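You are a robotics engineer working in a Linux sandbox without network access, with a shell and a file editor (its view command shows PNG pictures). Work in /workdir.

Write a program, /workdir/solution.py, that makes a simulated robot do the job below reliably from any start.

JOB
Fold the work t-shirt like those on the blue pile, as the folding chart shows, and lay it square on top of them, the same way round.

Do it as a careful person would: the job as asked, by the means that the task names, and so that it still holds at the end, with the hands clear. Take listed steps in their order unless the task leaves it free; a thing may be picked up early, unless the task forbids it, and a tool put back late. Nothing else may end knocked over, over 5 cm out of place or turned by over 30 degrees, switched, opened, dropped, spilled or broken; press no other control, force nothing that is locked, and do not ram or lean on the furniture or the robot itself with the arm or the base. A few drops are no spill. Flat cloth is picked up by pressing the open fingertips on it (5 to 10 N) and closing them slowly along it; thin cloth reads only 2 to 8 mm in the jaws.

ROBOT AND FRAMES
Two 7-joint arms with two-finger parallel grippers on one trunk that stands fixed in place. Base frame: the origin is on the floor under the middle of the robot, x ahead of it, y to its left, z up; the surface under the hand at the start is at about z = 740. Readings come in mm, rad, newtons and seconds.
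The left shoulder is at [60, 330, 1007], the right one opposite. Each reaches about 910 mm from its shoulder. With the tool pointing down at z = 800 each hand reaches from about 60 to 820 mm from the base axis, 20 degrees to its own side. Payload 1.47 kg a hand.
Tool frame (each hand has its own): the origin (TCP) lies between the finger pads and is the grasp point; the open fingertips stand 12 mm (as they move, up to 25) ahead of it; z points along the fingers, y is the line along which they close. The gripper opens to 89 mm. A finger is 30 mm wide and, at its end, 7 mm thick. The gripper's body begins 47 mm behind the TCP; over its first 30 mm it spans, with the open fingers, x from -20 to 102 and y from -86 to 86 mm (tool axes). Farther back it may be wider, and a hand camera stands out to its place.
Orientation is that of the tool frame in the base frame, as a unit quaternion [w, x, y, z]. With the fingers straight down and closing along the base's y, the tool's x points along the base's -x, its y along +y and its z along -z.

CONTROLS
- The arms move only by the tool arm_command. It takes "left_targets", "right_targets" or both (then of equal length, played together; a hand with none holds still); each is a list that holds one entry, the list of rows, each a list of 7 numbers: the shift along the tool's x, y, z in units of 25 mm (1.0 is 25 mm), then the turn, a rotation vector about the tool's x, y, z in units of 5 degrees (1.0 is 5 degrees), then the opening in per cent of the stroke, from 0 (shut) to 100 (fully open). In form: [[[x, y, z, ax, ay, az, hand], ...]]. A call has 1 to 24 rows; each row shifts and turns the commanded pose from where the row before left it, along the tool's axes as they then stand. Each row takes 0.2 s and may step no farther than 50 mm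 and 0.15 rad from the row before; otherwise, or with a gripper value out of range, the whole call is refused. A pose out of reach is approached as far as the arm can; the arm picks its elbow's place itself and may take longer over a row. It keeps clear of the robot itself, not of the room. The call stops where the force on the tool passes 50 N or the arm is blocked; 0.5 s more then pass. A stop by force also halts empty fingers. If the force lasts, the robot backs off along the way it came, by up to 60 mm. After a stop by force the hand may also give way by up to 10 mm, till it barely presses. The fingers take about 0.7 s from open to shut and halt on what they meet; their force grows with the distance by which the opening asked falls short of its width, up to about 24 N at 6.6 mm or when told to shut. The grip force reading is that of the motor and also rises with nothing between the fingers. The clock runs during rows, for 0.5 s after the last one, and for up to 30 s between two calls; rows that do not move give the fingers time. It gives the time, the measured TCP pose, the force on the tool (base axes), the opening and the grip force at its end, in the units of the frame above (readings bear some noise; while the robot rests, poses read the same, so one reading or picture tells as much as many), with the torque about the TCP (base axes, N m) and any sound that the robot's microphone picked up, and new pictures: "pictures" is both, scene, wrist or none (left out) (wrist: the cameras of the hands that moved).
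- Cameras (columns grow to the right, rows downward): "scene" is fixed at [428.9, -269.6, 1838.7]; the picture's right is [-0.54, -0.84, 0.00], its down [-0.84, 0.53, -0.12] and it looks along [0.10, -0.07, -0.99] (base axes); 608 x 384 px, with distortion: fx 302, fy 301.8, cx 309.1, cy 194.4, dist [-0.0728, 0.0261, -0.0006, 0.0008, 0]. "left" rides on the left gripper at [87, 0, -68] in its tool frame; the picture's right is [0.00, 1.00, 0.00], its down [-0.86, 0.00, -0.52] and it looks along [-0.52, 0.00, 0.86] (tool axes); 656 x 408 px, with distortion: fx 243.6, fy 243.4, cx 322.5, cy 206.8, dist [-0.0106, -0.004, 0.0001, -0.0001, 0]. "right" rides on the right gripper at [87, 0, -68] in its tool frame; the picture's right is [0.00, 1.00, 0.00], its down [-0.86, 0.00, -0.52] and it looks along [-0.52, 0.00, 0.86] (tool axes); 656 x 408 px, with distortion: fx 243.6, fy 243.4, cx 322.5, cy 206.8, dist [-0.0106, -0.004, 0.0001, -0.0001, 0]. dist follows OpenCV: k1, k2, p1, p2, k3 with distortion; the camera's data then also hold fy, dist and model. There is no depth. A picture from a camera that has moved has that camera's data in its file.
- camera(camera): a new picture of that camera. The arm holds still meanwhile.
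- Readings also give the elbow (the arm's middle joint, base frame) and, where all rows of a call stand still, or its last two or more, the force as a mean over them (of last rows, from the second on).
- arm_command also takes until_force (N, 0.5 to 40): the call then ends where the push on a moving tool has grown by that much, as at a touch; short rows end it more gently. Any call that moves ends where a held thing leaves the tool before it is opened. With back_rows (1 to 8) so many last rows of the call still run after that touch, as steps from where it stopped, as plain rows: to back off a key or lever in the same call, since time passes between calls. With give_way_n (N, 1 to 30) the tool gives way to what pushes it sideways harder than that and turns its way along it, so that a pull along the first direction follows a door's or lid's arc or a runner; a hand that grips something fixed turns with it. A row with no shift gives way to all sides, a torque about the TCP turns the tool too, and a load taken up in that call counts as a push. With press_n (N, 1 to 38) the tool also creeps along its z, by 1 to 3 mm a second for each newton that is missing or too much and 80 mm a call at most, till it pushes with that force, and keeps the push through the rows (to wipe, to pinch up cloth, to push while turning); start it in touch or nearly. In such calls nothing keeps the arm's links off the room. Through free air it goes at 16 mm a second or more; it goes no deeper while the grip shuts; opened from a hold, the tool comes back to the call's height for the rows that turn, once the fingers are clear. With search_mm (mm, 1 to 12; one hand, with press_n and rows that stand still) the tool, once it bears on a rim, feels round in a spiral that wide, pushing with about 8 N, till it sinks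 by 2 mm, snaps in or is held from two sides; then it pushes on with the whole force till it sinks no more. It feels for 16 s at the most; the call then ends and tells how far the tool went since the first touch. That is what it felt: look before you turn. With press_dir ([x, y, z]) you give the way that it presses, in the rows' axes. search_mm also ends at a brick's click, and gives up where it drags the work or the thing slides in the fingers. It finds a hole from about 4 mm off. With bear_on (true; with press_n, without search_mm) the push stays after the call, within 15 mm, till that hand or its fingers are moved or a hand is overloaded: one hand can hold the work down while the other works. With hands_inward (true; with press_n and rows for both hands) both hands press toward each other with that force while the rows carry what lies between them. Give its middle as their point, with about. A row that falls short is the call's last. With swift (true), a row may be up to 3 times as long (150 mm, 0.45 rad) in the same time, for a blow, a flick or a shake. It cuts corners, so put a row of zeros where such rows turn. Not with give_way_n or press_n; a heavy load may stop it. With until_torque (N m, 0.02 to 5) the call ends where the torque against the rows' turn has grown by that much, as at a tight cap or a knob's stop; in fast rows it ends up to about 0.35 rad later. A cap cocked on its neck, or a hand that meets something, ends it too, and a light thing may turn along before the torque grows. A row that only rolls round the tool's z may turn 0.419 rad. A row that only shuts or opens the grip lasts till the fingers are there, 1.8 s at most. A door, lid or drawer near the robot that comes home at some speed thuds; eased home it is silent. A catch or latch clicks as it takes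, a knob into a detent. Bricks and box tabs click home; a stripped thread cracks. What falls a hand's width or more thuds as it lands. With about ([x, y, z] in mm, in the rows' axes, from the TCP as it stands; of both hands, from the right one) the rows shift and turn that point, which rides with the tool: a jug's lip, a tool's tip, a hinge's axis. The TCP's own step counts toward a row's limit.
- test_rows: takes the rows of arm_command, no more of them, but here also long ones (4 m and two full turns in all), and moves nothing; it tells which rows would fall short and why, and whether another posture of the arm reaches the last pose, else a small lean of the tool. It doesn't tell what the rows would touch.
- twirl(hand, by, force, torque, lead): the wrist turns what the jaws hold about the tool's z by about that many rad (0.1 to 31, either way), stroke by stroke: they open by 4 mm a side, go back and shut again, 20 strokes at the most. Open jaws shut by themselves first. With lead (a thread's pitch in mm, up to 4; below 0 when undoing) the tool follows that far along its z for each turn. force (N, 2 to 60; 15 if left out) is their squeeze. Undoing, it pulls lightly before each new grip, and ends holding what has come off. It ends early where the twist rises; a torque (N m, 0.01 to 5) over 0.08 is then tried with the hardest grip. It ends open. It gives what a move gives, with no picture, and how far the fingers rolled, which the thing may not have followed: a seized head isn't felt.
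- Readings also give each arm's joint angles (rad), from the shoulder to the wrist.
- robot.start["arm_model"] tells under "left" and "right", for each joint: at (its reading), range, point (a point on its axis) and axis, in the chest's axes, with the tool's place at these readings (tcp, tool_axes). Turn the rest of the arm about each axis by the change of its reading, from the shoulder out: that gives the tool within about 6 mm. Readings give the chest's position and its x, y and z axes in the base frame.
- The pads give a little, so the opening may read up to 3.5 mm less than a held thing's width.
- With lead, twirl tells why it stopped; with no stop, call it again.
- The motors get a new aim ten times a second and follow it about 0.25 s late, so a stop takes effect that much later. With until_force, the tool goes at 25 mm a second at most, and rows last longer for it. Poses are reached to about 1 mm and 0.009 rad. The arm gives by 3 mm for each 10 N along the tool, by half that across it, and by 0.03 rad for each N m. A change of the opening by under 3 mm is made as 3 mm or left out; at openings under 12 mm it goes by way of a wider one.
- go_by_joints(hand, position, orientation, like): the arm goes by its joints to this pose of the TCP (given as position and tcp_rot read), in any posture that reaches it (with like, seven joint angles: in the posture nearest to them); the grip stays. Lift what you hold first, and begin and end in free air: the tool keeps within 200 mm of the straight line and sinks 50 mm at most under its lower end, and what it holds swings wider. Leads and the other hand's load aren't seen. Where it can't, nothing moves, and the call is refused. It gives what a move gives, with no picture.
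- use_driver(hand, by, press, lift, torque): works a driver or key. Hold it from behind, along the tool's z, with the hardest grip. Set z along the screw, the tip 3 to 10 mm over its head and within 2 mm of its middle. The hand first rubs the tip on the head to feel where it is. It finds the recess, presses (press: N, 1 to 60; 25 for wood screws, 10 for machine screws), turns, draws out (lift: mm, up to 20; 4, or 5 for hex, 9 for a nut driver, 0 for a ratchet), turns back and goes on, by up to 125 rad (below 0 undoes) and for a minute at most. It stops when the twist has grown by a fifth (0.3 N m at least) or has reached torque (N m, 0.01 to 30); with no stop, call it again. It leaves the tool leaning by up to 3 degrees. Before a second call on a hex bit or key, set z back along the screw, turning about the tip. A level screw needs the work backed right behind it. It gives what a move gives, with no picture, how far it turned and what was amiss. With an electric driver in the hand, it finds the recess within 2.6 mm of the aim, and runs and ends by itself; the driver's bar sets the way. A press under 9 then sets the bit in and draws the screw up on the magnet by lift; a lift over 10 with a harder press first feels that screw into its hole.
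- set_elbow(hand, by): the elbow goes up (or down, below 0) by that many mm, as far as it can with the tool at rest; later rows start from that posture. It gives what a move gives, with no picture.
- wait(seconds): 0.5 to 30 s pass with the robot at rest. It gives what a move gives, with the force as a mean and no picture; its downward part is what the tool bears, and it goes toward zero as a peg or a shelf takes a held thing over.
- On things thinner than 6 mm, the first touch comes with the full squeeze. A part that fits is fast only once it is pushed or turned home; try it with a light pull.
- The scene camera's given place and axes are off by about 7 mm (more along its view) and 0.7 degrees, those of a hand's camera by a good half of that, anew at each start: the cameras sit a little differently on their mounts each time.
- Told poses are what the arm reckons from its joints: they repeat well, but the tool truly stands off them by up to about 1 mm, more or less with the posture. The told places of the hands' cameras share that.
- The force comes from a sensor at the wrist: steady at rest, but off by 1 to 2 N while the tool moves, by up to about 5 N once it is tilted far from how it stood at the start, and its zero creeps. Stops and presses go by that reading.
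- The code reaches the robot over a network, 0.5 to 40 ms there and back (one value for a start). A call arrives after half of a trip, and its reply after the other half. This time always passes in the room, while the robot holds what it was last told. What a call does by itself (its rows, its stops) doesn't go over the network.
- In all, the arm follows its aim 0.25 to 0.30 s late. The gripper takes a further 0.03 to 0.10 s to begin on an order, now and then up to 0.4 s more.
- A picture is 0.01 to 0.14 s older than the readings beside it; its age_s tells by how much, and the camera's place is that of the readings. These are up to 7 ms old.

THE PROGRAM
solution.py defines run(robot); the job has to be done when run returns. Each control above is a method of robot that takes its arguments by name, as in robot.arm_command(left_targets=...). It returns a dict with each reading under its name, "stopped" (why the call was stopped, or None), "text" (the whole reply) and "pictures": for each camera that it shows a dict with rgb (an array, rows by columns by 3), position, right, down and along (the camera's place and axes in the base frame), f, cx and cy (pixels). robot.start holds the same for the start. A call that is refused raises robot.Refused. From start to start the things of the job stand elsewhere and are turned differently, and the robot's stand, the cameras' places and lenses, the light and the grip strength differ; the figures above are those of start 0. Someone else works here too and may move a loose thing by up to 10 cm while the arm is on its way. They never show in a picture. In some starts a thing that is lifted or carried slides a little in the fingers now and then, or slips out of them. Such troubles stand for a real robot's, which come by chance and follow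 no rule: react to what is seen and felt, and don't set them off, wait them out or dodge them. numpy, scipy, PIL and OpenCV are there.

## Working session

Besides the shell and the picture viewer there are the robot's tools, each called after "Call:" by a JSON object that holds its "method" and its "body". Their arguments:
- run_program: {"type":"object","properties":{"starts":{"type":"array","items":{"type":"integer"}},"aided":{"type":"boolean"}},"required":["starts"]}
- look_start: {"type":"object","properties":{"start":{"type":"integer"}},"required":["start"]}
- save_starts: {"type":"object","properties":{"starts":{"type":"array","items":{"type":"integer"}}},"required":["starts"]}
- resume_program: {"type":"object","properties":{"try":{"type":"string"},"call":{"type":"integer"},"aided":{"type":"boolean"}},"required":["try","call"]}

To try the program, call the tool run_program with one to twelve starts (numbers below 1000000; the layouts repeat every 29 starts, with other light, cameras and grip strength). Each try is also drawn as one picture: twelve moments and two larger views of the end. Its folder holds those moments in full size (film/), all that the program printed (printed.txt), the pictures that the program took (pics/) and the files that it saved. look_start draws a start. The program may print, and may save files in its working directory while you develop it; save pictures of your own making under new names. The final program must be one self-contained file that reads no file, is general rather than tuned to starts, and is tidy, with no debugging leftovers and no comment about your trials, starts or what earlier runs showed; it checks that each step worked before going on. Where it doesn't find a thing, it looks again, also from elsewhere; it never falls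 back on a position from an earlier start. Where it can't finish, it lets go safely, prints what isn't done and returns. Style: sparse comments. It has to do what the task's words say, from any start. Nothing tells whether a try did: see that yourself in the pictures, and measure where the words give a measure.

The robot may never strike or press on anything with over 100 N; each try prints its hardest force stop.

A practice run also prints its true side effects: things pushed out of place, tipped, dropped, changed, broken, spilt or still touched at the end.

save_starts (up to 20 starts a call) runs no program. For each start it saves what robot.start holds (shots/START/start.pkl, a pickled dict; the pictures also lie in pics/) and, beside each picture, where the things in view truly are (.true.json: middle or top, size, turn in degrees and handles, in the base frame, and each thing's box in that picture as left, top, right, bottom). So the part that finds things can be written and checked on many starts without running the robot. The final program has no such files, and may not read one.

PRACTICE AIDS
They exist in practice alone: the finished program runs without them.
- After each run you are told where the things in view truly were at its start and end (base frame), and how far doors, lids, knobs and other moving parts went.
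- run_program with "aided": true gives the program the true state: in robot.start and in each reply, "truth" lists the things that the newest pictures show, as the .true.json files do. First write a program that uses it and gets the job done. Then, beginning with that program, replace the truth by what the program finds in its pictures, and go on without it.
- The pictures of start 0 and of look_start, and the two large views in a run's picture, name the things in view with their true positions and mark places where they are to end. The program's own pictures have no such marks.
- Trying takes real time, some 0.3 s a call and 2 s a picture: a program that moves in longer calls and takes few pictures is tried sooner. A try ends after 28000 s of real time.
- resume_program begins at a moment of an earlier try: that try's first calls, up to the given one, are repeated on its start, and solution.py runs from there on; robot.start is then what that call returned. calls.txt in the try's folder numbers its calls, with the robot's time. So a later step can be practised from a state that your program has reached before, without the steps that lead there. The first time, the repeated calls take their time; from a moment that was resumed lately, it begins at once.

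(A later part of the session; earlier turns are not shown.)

View /workdir/v/m0.png

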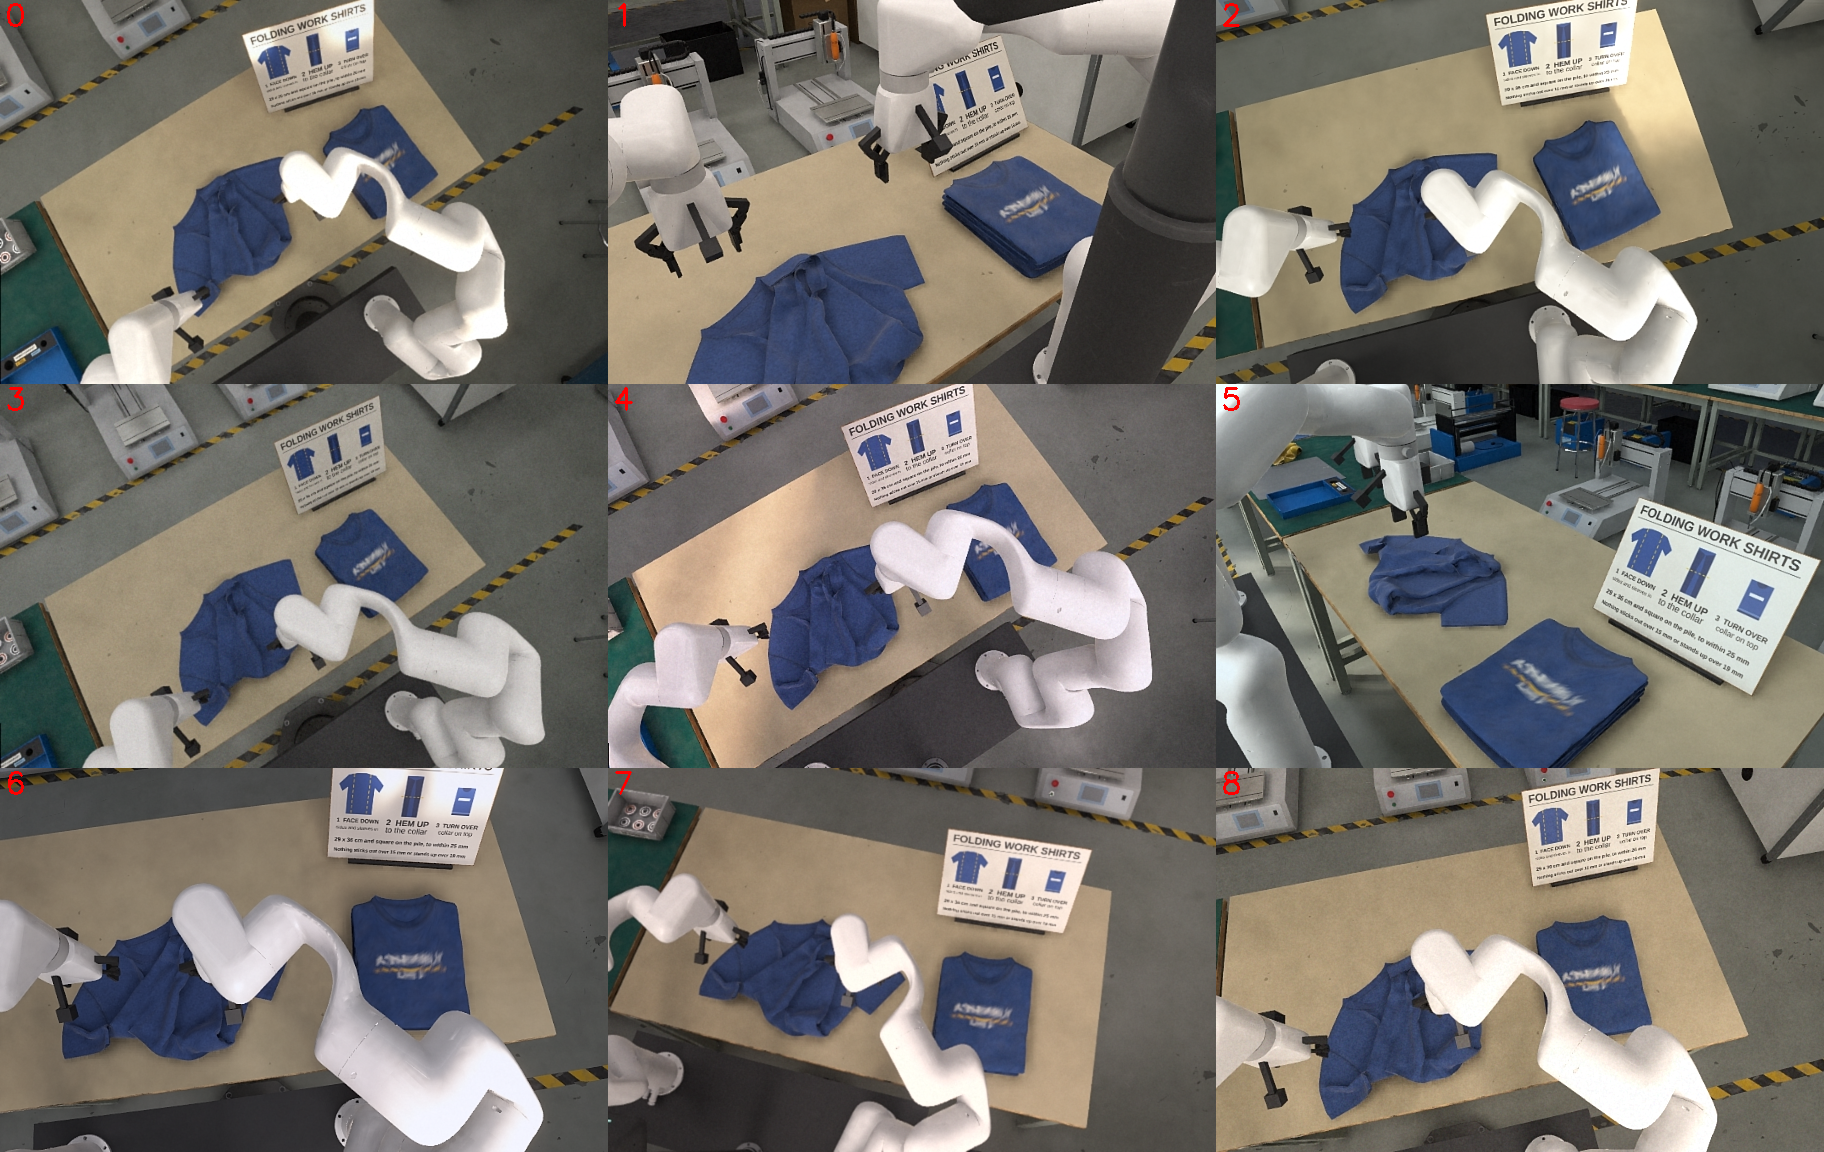

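View /workdir/v/m9.png

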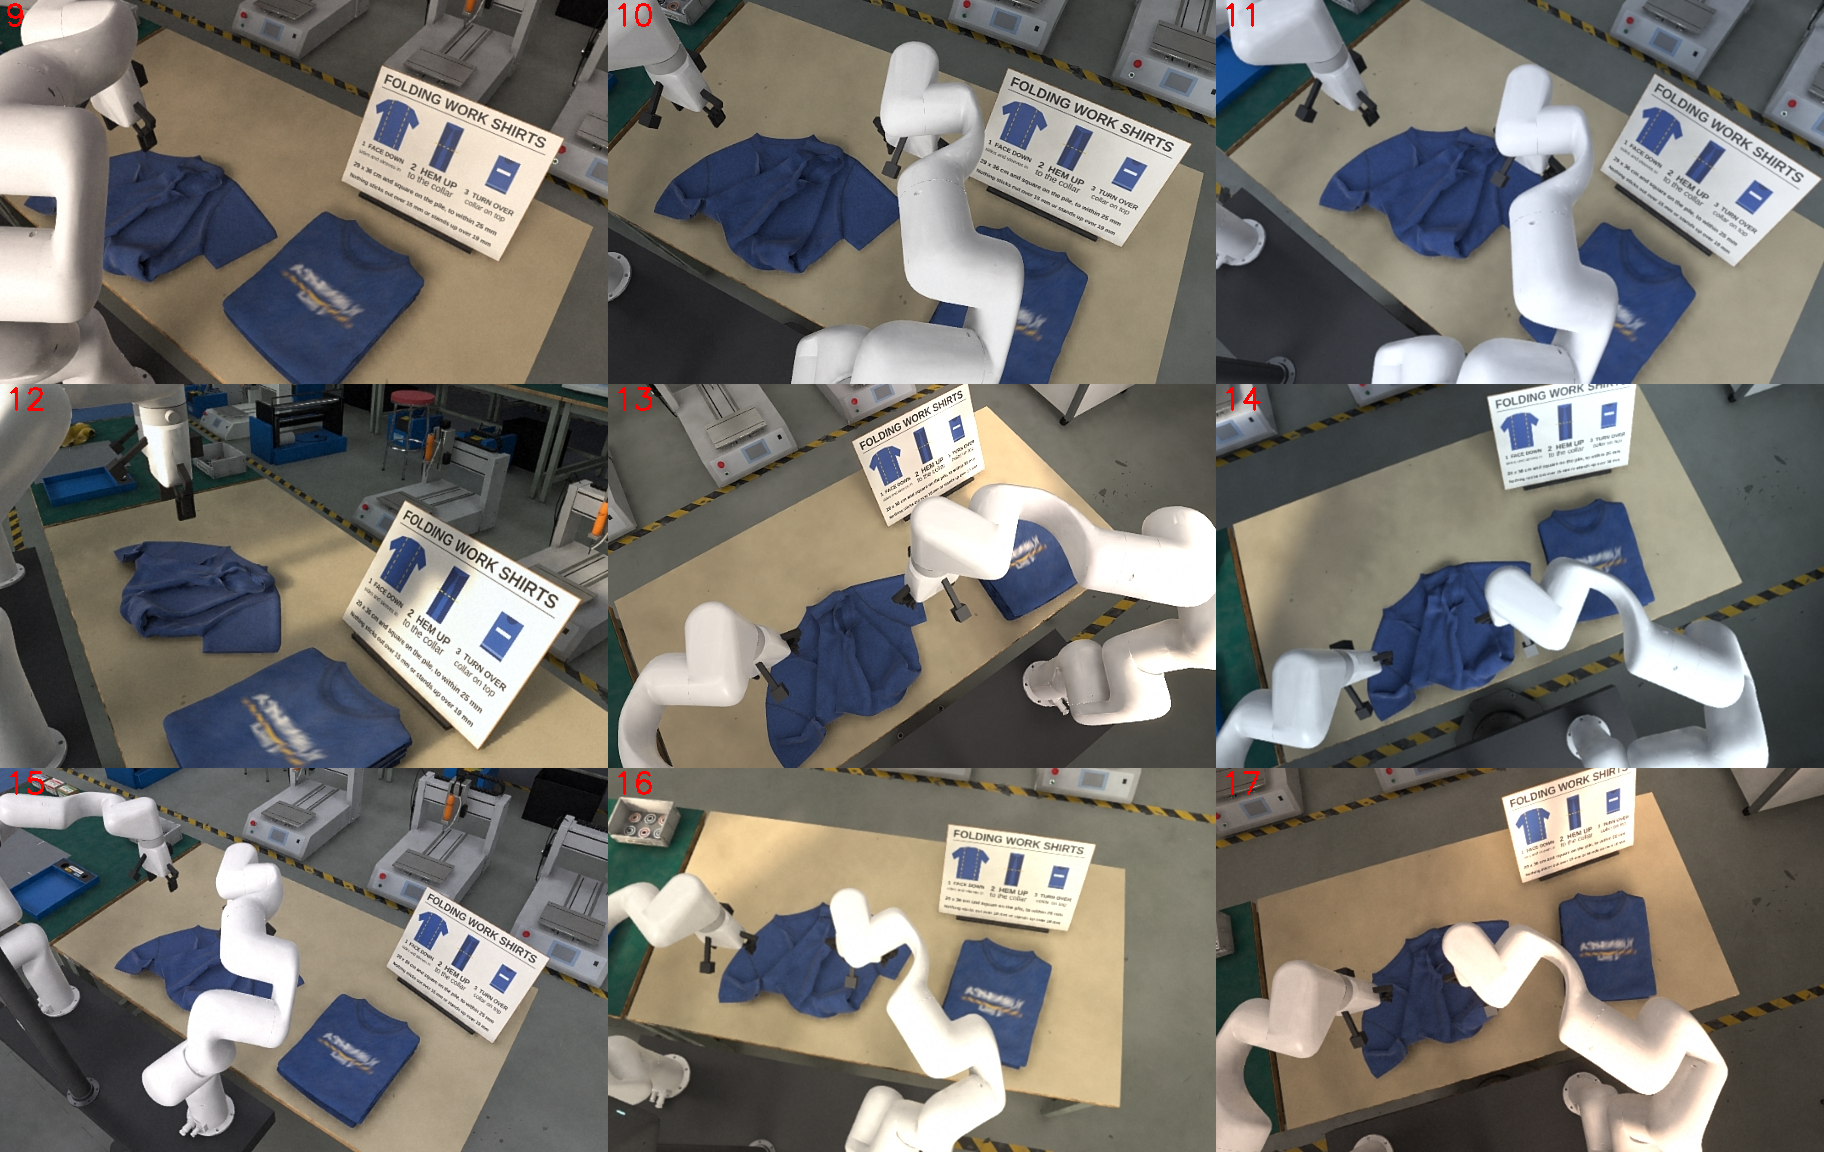

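View /workdir/v/m18.png

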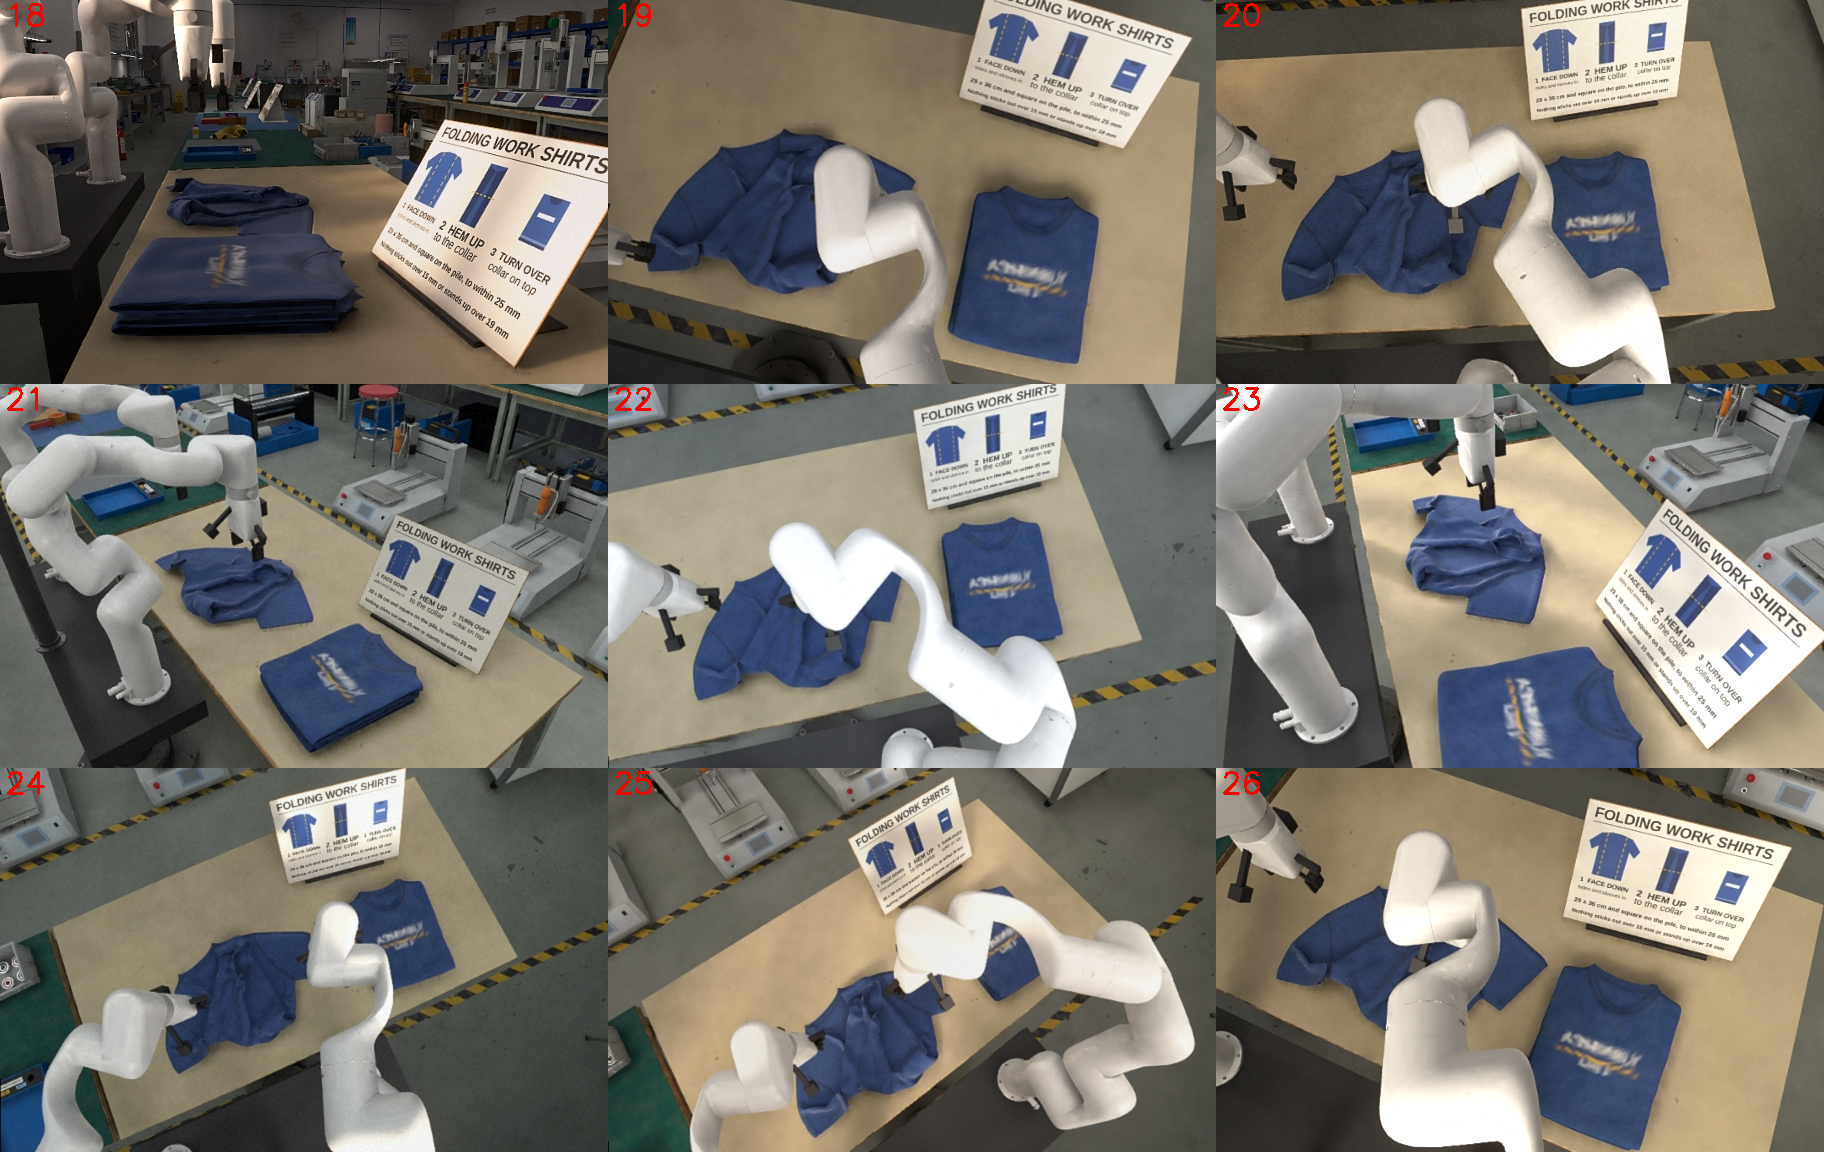

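```bash
cd /workdir; cat > dev/lib0.py <<'EOF'
import math, time, pickle
import numpy as np, cv2
from scipy.spatial.transform import Rotation as Rot, Slerp

HANDS = ("left", "right")

def quat_to_mat(q):
    return Rot.from_quat([q[1], q[2], q[3], q[0]]).as_matrix()

def rz(deg):
    return Rot.from_euler("z", deg, degrees=True).as_matrix()

DOWN = np.diag([-1.0, 1.0, -1.0])

def tool(yaw=0.0, lean=0.0, toward=0.0):
    """Fingers down, turned by yaw; the fingertips lean by `lean` degrees toward the heading `toward`."""
    a = math.radians(toward)
    axis = np.array([math.sin(a), -math.cos(a), 0.0])
    return Rot.from_rotvec(axis * math.radians(lean)).as_matrix() @ rz(yaw) @ DOWN

class Arms:
    def __init__(self, robot):
        self.robot = robot
        self.last = robot.start
        self.p, self.R, self.g = {}, {}, {}
        for h in HANDS:
            self.sync(h)
            self.g[h] = 100.0 if robot.start[h + "_width"] > 80 else (0.0 if robot.start[h + "_width"] < 12 else robot.start[h + "_width"] / 0.89)

    def sync(self, h):
        self.p[h] = np.array(self.last[h + "_position"], float)
        self.R[h] = quat_to_mat(self.last[h + "_tcp_rot"])

    def pos(self, h):
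        return np.array(self.last[h + "_position"], float)

    def force(self, h):
        return np.array(self.last[h + "_wrist_force"], float)

    def rows(self, h, poses):
        p, R, out = self.p[h], self.R[h], []
        for q, S, g in poses:
            out.append([*(R.T @ (q - p) / 25.0), *(np.degrees(Rot.from_matrix(R.T @ S).as_rotvec()) / 5.0), g])
            p, R = q, S
        return [[[float(v) for v in r] for r in out]]

    def play(self, paths, pictures=None, **kw):
        n = max(len(v) for v in paths.values())
        paths = {h: list(v) + [v[-1]] * (n - len(v)) for h, v in paths.items()}
        for i in range(0, n, 24):
            args = {h + "_targets": self.rows(h, v[i:i + 24]) for h, v in paths.items()}
            if pictures and i + 24 >= n:
                args["pictures"] = pictures
            self.last = self.robot.arm_command(**args, **kw)
            for h, v in paths.items():
                self.p[h], self.R[h], self.g[h] = v[i:i + 24][-1]
            if self.last["stopped"]:
                for h in paths:
                    self.sync(h)
                break
        return self.last

    def line(self, goals, step=45.0, turn=0.14, n=1, start=None):
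        start = start or {h: (self.p[h], self.R[h], self.g[h]) for h in goals}
        full = {}
        for h, (q, S, g) in goals.items():
            p, R, g0 = start[h]
            q = p if q is None else np.array(q, float)
            S = R if S is None else S
            w = Rot.from_matrix(R.T @ S).as_rotvec()
            full[h] = (p, R, q, w, g0 if g is None else g)
            n = max(n, math.ceil(np.linalg.norm(q - p) / step), math.ceil(np.linalg.norm(w) / turn))
        return {h: [(p + (q - p) * k / n, R @ Rot.from_rotvec(w * k / n).as_matrix(), g) for k in range(1, n + 1)]
                for h, (p, R, q, w, g) in full.items()}

    def route(self, legs, **kw):
        out = {h: [] for h in legs[0] if h in HANDS}
        start = None
        for leg in legs:
            opt = dict(kw); opt.update({k: v for k, v in leg.items() if k not in HANDS})
            part = self.line({h: leg.get(h, (None, None, None)) for h in out}, start=start, **opt)
            for h in out:
                out[h] += part[h]
            start = {h: out[h][-1] for h in out}
        return out

    def go(self, *legs, pictures=None, cmd=None, **kw):
        return self.play(self.route(legs, **kw), pictures=pictures, **(cmd or {}))

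    def report(self, tag=""):
        r = self.last
        print(tag, "t=%.1f" % r["time_s"], "stop=", r["stopped"])
        for h in HANDS:
            print("   ", h, r[h + "_position"], "err", np.round(self.pos(h) - self.p[h], 1), "F", r[h + "_wrist_force"], "w", r[h + "_width"], "gf", r[h + "_grip_force"], "q", r[h + "_joint angles"])
EOF
cat > dev/e1.py <<'EOF'
def run(robot):
    A = Arms(robot)
    t0 = time.time()
    A.go(dict(left=([500, 150, 1150], tool(0, 25, 180), 100), right=([500, -560, 1150], tool(0, 25, 180), 100)), pictures="both")
    A.report("a"); print(time.time() - t0); print(A.last["text"])
    A.go(dict(left=([560, -20, 1000], tool(0, 25, 180), 100), right=([650, -560, 950], tool(0, 20, 0), 100)), pictures="wrist")
    A.report("b"); print(time.time() - t0)
    A.go(dict(left=([650, 50, 880], tool(0, 10, 180), 100), right=([520, -600, 980], tool(0, 25, 180), 100)), pictures="wrist")
    A.report("c"); print(time.time() - t0)
    A.go(dict(left=([520, 420, 900], tool(0), 100), right=([600, -200, 900], tool(0), 100)), pictures="wrist")
    A.report("d"); print(time.time() - t0)
    A.go(dict(left=([520, 420, 765], tool(0), 100)))
    A.report("e"); print(time.time() - t0)
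    A.go(dict(left=([520, 420, 740], tool(0), 100)), step=4, cmd=dict(until_force=4))
    A.report("f"); print(time.time() - t0); print(A.last["text"])
    A.go(dict(left=([520, 420, 775], tool(0), 100)), dict(left=(None, None, 0), n=4))
    A.report("g"); print(time.time() - t0)
    A.go(dict(left=([520, 420, 740], tool(0), 0)), step=4, cmd=dict(until_force=4))
    A.report("h"); print(time.time() - t0); print(A.last["text"])
    A.go(dict(left=([520, 420, 850], tool(0), 100)))
    A.report("i")
EOF
cat > dev/mk.sh <<'EOF'
#!/bin/bash
cd /workdir; cat "$@" > solution.py; python3 -m py_compile solution.py; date
EOF
chmod +x dev/mk.sh; dev/mk.sh dev/lib0.py dev/e1.py
```

```text
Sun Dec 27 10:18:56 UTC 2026
```

Call:
{"method": "run_program", "body": {"starts": [0], "aided": true}}

```text
start 0: the program ran to its end; ended at 18 s after 9 calls; force stops 0; side effects: none; picture: runs/003_start0/film.png
truly, at the start (base frame, mm): work t-shirt middle [579.0, -48.0, 751.0], its own corners (two of the hem, then the upper outer ends) [[728.0, -12.0, 766.0], [469.0, 47.0, 790.0], [733.0, -321.0, 741.0], [420.0, 236.0, 741.0]], the middle of its top edge [742.0, 61.0, 742.0], 47% lying open; folded work t-shirt middle [526.0, -617.0, 789.0], turned -86.0 degrees; folded work t-shirt middle [541.0, -610.0, 769.0], turned -85.0 degrees; folded work t-shirt middle [535.0, -609.0, 749.0], turned -88.0 degrees
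truly, at the end (base frame, mm): work t-shirt middle [579.0, -48.0, 751.0], its own corners (two of the hem, then the upper outer ends) [[728.0, -12.0, 766.0], [469.0, 47.0, 790.0], [733.0, -321.0, 741.0], [420.0, 236.0, 741.0]], the middle of its top edge [742.0, 61.0, 742.0], 47% lying open
left_position: [475.8, 472.3, 820.1]
left_tcp_rot: [-0.02, 0.0, 1.0, -0.002]
left_wrist_force: [0.1, 0.2, 0.0]
left_ft_torque: [-0.02, 0.02, 0.0]
left_width: 88.8
left_grip_force: 0.0
left_joint angles: [-1.642, 0.747, 1.405, 2.238, -0.904, 1.035, -2.824]
left_elbow: [97.0, 538.9, 1216.1]
right_position: [592.1, -168.2, 963.7]
right_tcp_rot: [-0.027, 0.001, 1.0, 0.002]
right_wrist_force: [-0.3, -0.6, -0.3]
right_ft_torque: [0.08, -0.04, 0.0]
right_width: 88.8
right_grip_force: 0.1
right_joint angles: [2.609, -1.527, -1.065, 1.501, -1.506, 2.105, -2.131]
right_elbow: [335.0, -438.9, 1045.0]
left joints allow a turn about the tool's z of: [0.349, -6.283]
chest position: [-0.0, 0.1, 1007.0]
chest axes: [[1.0, 0.0, 0.0], [0.0, 1.0, 0.0], [0.0, 0.0, 1.0]]
g t=14.9 stop= None
    left [476.9, 472.4, 854.7] err [-43.1  52.4  79.7] F [-0.1, 0.1, -0.1] w 0.0 gf 18.8 q [-1.709, 0.717, 1.511, 2.218, -0.836, 1.096, -2.861]
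    right [592.2, -168.1, 963.9] err [-7.8 31.9 63.9] F [-0.1, -0.7, -0.2] w 88.8 gf 0.0 q [2.609, -1.527, -1.065, 1.501, -1.506, 2.105, -2.131]
20.372509002685547
h t=17.3 stop= None
    left [475.5, 472.7, 820.0] err [-44.5  52.7  80. ] F [-0.1, 0.2, 0.2] w 0.0 gf 18.6 q [-1.646, 0.742, 1.405, 2.243, -0.906, 1.025, -2.827]
    right [592.3, -168.0, 963.9] err [-7.7 32.  63.9] F [-0.1, -0.6, -0.4] w 88.8 gf 0.1 q [2.609, -1.527, -1.065, 1.501, -1.506, 2.105, -2.131]
23.795233726501465
time_s: 17.3
left_position: [475.5, 472.7, 820.0]
left_tcp_rot: [-0.017, 0.0, 1.0, -0.001]
left_wrist_force: [-0.1, 0.2, 0.2]
left_ft_torque: [-0.04, -0.01, 0.01]
left_width: 0.0
left_grip_force: 18.6
left_joint angles: [-1.646, 0.742, 1.405, 2.243, -0.906, 1.025, -2.827]
left_elbow: [95.9, 537.8, 1217.2]
right_position: [592.3, -168.0, 963.9]
right_tcp_rot: [-0.027, 0.001, 1.0, 0.002]
right_wrist_force: [-0.1, -0.6, -0.4]
right_ft_torque: [0.09, -0.01, 0.0]
right_width: 88.8
right_grip_force: 0.1
right_joint angles: [2.609, -1.527, -1.065, 1.501, -1.506, 2.105, -2.131]
right_elbow: [335.0, -438.9, 1045.0]
left joints allow a turn about the tool's z of: [0.349, -6.283]
chest position: [-0.0, 0.1, 1007.0]
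chest axes: [[1.0, 0.0, 0.0], [0.0, 1.0, 0.0], [0.0, 0.0, 1.0]]
i t=18.5 stop= None
    left [479.7, 472.7, 930.0] err [-40.3  52.7  80. ] F [-0.1, 0.3, -0.3] w 88.8 gf 0.0 q [-1.798, 0.681, 1.7, 2.115, -0.71, 1.271, -2.923]
    right [592.3, -168.0, 963.9] err [-7.7 32.  63.9] F [-0.3, -0.7, -0.2] w 88.8 gf 0.2 q [2.609, -1.527, -1.065, 1.501, -1.506, 2.105, -2.131]
```

```bash
cd /workdir; ls -R runs/003_start0 | head -60; cat runs/003_start0/calls.txt | cut -c1-300; head -70 runs/003_start0/printed.txt | cut -c1-250
```

```text
runs/003_start0:
calls.txt
film
film.png
pics
printed.txt
solution.py

runs/003_start0/film:
00_0s.png
01_0s.png
02_3s.png
03_3s.png
04_3s.png
05_9s.png
06_9s.png
07_15s.png
08_15s.png
09_15s.png
10_18s.png
11_18s.png

runs/003_start0/pics:
000_left.json
000_left.png
000_right.json
000_right.png
000_scene.json
000_scene.png
001_left.json
001_left.png
001_right.json
001_right.png
001_scene.json
001_scene.png
002_left.json
002_left.png
002_right.json
002_right.png
003_left.json
003_left.png
003_right.json
003_right.png
004_left.json
004_left.png
004_right.json
004_right.png
1 2.5 s arm_command
2 4.2 s arm_command
3 5.8 s arm_command
4 9.5 s arm_command
5 10.8 s arm_command
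6 12.8 s arm_command
7 14.9 s arm_command
8 17.3 s arm_command
9 18.5 s arm_command
a t=2.5 stop= None
    left [499.9, 150.1, 1150.7] err [-0.1  0.1  0.7] F [0.2, 0.1, 0.0] w 88.8 gf 0.1 q [0.321, 0.564, -0.031, 0.7, 0.18, 2.292, -2.761]
    right [504.8, -534.1, 1132.2] err [  4.8  25.9 -17.8] F [-0.2, -0.8, -0.2] w 88.8 gf 0.1 q [2.342, -1.075, -1.052, 0.716, -1.553, 2.665, -3.067]
4.727020740509033
time_s: 2.5
left_position: [499.9, 150.1, 1150.7]
left_tcp_rot: [-0.216, 0.0, 0.976, 0.002]
left_wrist_force: [0.2, 0.1, 0.0]
left_ft_torque: [0.0, 0.03, 0.01]
left_width: 88.8
left_grip_force: 0.1
left_joint angles: [0.321, 0.564, -0.031, 0.7, 0.18, 2.292, -2.761]
left_elbow: [251.0, 268.0, 1227.0]
right_position: [504.8, -534.1, 1132.2]
right_tcp_rot: [-0.195, 0.0, 0.981, 0.001]
right_wrist_force: [-0.2, -0.8, -0.2]
right_ft_torque: [0.08, 0.01, -0.04]
right_width: 88.8
right_grip_force: 0.1
right_joint angles: [2.342, -1.075, -1.052, 0.716, -1.553, 2.665, -3.067]
right_elbow: [263.9, -474.0, 1168.9]
right hand out of reach, approached as far as the arm can: row 7 (row 7: joint 7 at its end (1 is at the shoulder); short by 31.0 mm and 0.052 rad)
left joints allow a turn about the tool's z of: [0.349, -6.109]
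right joints allow a turn about the tool's z of: [6.109, 0.0]
chest position: [-0.1, 0.1, 1007.0]
chest axes: [[1.0, 0.0, 0.0001], [0.0, 1.0, 0.0], [-0.0001, 0.0, 1.0]]
b t=4.2 stop= None
    left [535.7, 44.8, 1055.4] err [-24.3  64.8  55.4] F [0.0, 0.2, 0.0] w 88.8 gf 0.0 q [0.431, 0.925, 0.056, 0.379, 0.183, 2.218, -2.588]
    right [610.8, -534.8, 1004.0] err [-39.2  25.2  54. ] F [0.2, 0.0, -0.2] w 88.8 gf 0.0 q [2.009, -1.58, -0.918, 1.501, -1.684, 2.1, -2.826]
8.319265604019165
c t=5.8 stop= None
    left [610.9, 103.4, 956.1] err [-39.1  53.4  76.1] F [-0.9, 0.0, 0.4] w 88.8 gf 0.0 q [0.309, 0.656, 0.08, 1.126, 0.031, 1.564, -2.766]
    right [514.9, -565.8, 1048.9] err [-5.1 34.2 68.9] F [-0.2, -0.9, -0.3] w 88.8 gf 0.1 q [2.255, -1.237, -1.124, 0.86, -1.543, 2.606, -3.061]
11.565941333770752
d t=9.5 stop= None
    left [481.5, 473.2, 979.9] err [-38.5  53.2  79.9] F [0.1, 0.3, 0.0] w 88.8 gf 0.0 q [-1.895, 0.497, 1.778, 2.035, -0.506, 1.3, -3.063]
    right [592.2, -167.7, 963.8] err [-7.8 32.3 63.8] F [0.2, -0.3, 0.1] w 88.8 gf 0.2 q [2.609, -1.527, -1.065, 1.499, -1.506, 2.105, -2.131]
15.81819200515747
e t=10.8 stop= None
    left [476.1, 472.3, 845.1] err [-43.9  52.3  80.1] F [0.0, 0.2, 0.0] w 88.8 gf 0.1 q [-1.688, 0.73, 1.482, 2.222, -0.855, 1.087, -2.85]
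    right [592.1, -168.2, 963.7] err [-7.9 31.8 63.7] F [-0.2, -0.7, -0.3] w 88.8 gf 0.0 q [2.609, -1.529, -1.065, 1.501, -1.506, 2.105, -2.131]
17.115304946899414
f t=12.8 stop= None
    left [475.8, 472.3, 820.1] err [-44.2  52.3  80.1] F [0.1, 0.2, 0.0] w 88.8 gf 0.0 q [-1.642, 0.747, 1.405, 2.238, -0.904, 1.035, -2.824]
    right [592.1, -168.2, 963.7] err [-7.9 31.8 63.7] F [-0.3, -0.6, -0.3] w 88.8 gf 0.1 q [2.609, -1.527, -1.065, 1.501, -1.506, 2.105, -2.131]
18.574068069458008
time_s: 12.8
left_position: [475.8, 472.3, 820.1]
left_tcp_rot: [-0.02, 0.0, 1.0, -0.002]
left_wrist_force: [0.1, 0.2, 0.0]
left_ft_torque: [-0.02, 0.02, 0.0]
left_width: 88.8
left_grip_force: 0.0
left_joint angles: [-1.642, 0.747, 1.405, 2.238, -0.904, 1.035, -2.824]
left_elbow: [97.0, 538.9, 1216.1]
right_position: [592.1, -168.2, 963.7]
right_tcp_rot: [-0.027, 0.001, 1.0, 0.002]
right_wrist_force: [-0.3, -0.6, -0.3]
right_ft_torque: [0.08, -0.04, 0.0]
right_width: 88.8
right_grip_force: 0.1
right_joint angles: [2.609, -1.527, -1.065, 1.501, -1.506, 2.105, -2.131]
right_elbow: [335.0, -438.9, 1045.0]
left joints allow a turn about the tool's z of: [0.349, -6.283]
chest position: [-0.0, 0.1, 1007.0]
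chest axes: [[1.0, 0.0, 0.0], [0.0, 1.0, 0.0], [0.0, 0.0, 1.0]]
g t=14.9 stop= None
    left [476.9, 472.4, 854.7] err [-43.1  52.4  79.7] F [-0.1, 0.1, -0.1] w 0.0 gf 18.8 q [-1.709, 0.717, 1.511, 2.218, -0.836, 1.096, -2.861]
    right [592.2, -168.1, 963.9] err [-7.8 31.9 63.9] F [-0.1, -0.7, -0.2] w 88.8 gf 0.0 q [2.609, -1.527, -1.065, 1.501, -1.506, 2.105, -2.131]
20.372509002685547
```

View /workdir/runs/003_start0/film.png

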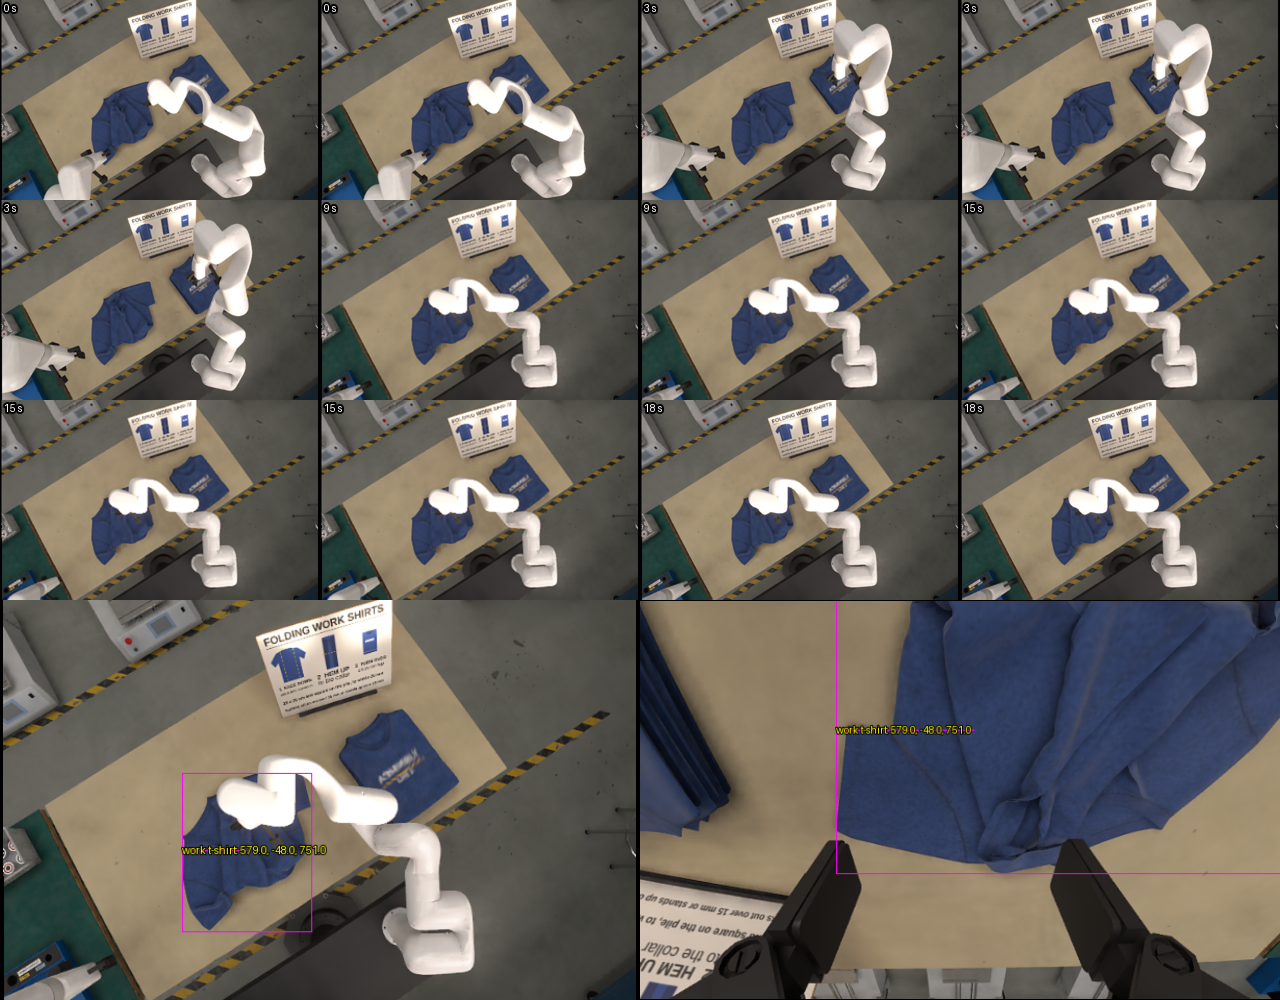

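```bash
cd /workdir; cat > dev/tl.py <<'EOF'
import json, pickle, numpy as np, cv2, glob, os
def loadpic(path):
    path=path.replace('.png','').replace('.json','')
    c=json.load(open(path+'.json'))
    for k in ('position','right','down','along','dist'): c[k]=np.array(c[k],float)
    c['rgb']=cv2.imread(path+'.png')[...,::-1].copy()
    return c
def project(c,P):
    d=np.asarray(P,float)-c['position']
    z=d@c['along']; zz=np.where(z>1,z,np.nan)
    x=d@c['right']/zz; y=d@c['down']/zz
    k1,k2,p1,p2,k3=c['dist']; r2=x*x+y*y
    r2=np.where(r2<3.2,r2,np.nan)
    s=1+k1*r2+k2*r2*r2+k3*r2**3
    xd=x*s+2*p1*x*y+p2*(r2+2*x*x); yd=y*s+p1*(r2+2*y*y)+2*p2*x*y
    return np.stack([c['f']*xd+c['cx'],c['fy']*yd+c['cy']],-1)
def ortho(c,z=742,x=(100,1150),y=(-1000,700),res=2.0,grid=True):
    xs=np.arange(x[1],x[0],-res); ys=np.arange(y[1],y[0],-res)
    X,Y=np.meshgrid(xs,ys,indexing='ij')
    uv=np.nan_to_num(project(c,np.stack([X,Y,X*0+z],-1)),nan=-10).astype(np.float32)
    im=cv2.remap(c['rgb'][...,::-1].copy(),uv[...,0],uv[...,1],cv2.INTER_CUBIC)
    if grid: drawgrid(im,x,y,res)
    return im
def drawgrid(im,x,y,res):
    for gx in range(int(np.ceil(x[0]/100))*100,int(x[1]),100):
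        r=int((x[1]-gx)/res); cv2.putText(im,str(gx),(0,r+4),0,0.4,(0,0,255),1)
        for gy in range(int(np.ceil(y[0]/100))*100,int(y[1]),100):
            cv2.drawMarker(im,(int((y[1]-gy)/res),r),(0,0,255),cv2.MARKER_CROSS,5)
    for gy in range(int(np.ceil(y[0]/100))*100,int(y[1]),100):
        cv2.putText(im,str(gy),(int((y[1]-gy)/res)-12,12),0,0.4,(0,0,255),1)
def sheet(ims,cols,out=None,labels=None):
    h=max(i.shape[0] for i in ims); w=max(i.shape[1] for i in ims)
    rows=-(-len(ims)//cols); S=np.zeros((rows*h,cols*w,3),np.uint8)
    for k,i in enumerate(ims):
        i=i.copy()
        if labels: cv2.putText(i,str(labels[k]),(4,i.shape[0]-6),0,0.5,(0,255,255),1)
        S[k//cols*h:k//cols*h+i.shape[0],k%cols*w:k%cols*w+i.shape[1]]=i
    if out: cv2.imwrite(out,S)
    return S
EOF
cd dev; python3 -c "
from tl import *
ims=[ortho(loadpic('../runs/003_start0/pics/001_scene'),740,(100,1200),(-1100,800),2.5)]
for s in (3,7,25): ims.append(ortho(loadpic(f'../shots/{s}/pics/000_scene'),740,(100,1200),(-1100,800),2.5))
sheet(ims,2,'../v/a.png')
a=ortho(loadpic('../shots/0/pics/000_left'),745,(350,850),(-400,300),0.8)
b=ortho(loadpic('../runs/003_start0/pics/003_left'),745,(350,850),(-400,300),0.8)
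c=ortho(loadpic('../runs/003_start0/pics/004_right'),745,(350,850),(-400,300),0.8)
d=ortho(loadpic('../runs/003_start0/pics/003_right'),799,(300,800),(-950,-250),0.8)
im=sheet([a,b,c,d],2); im=(255*(im/255.)**0.7).astype(np.uint8); cv2.imwrite('../v/b.png',im)
"
```

```text
(no output)
```

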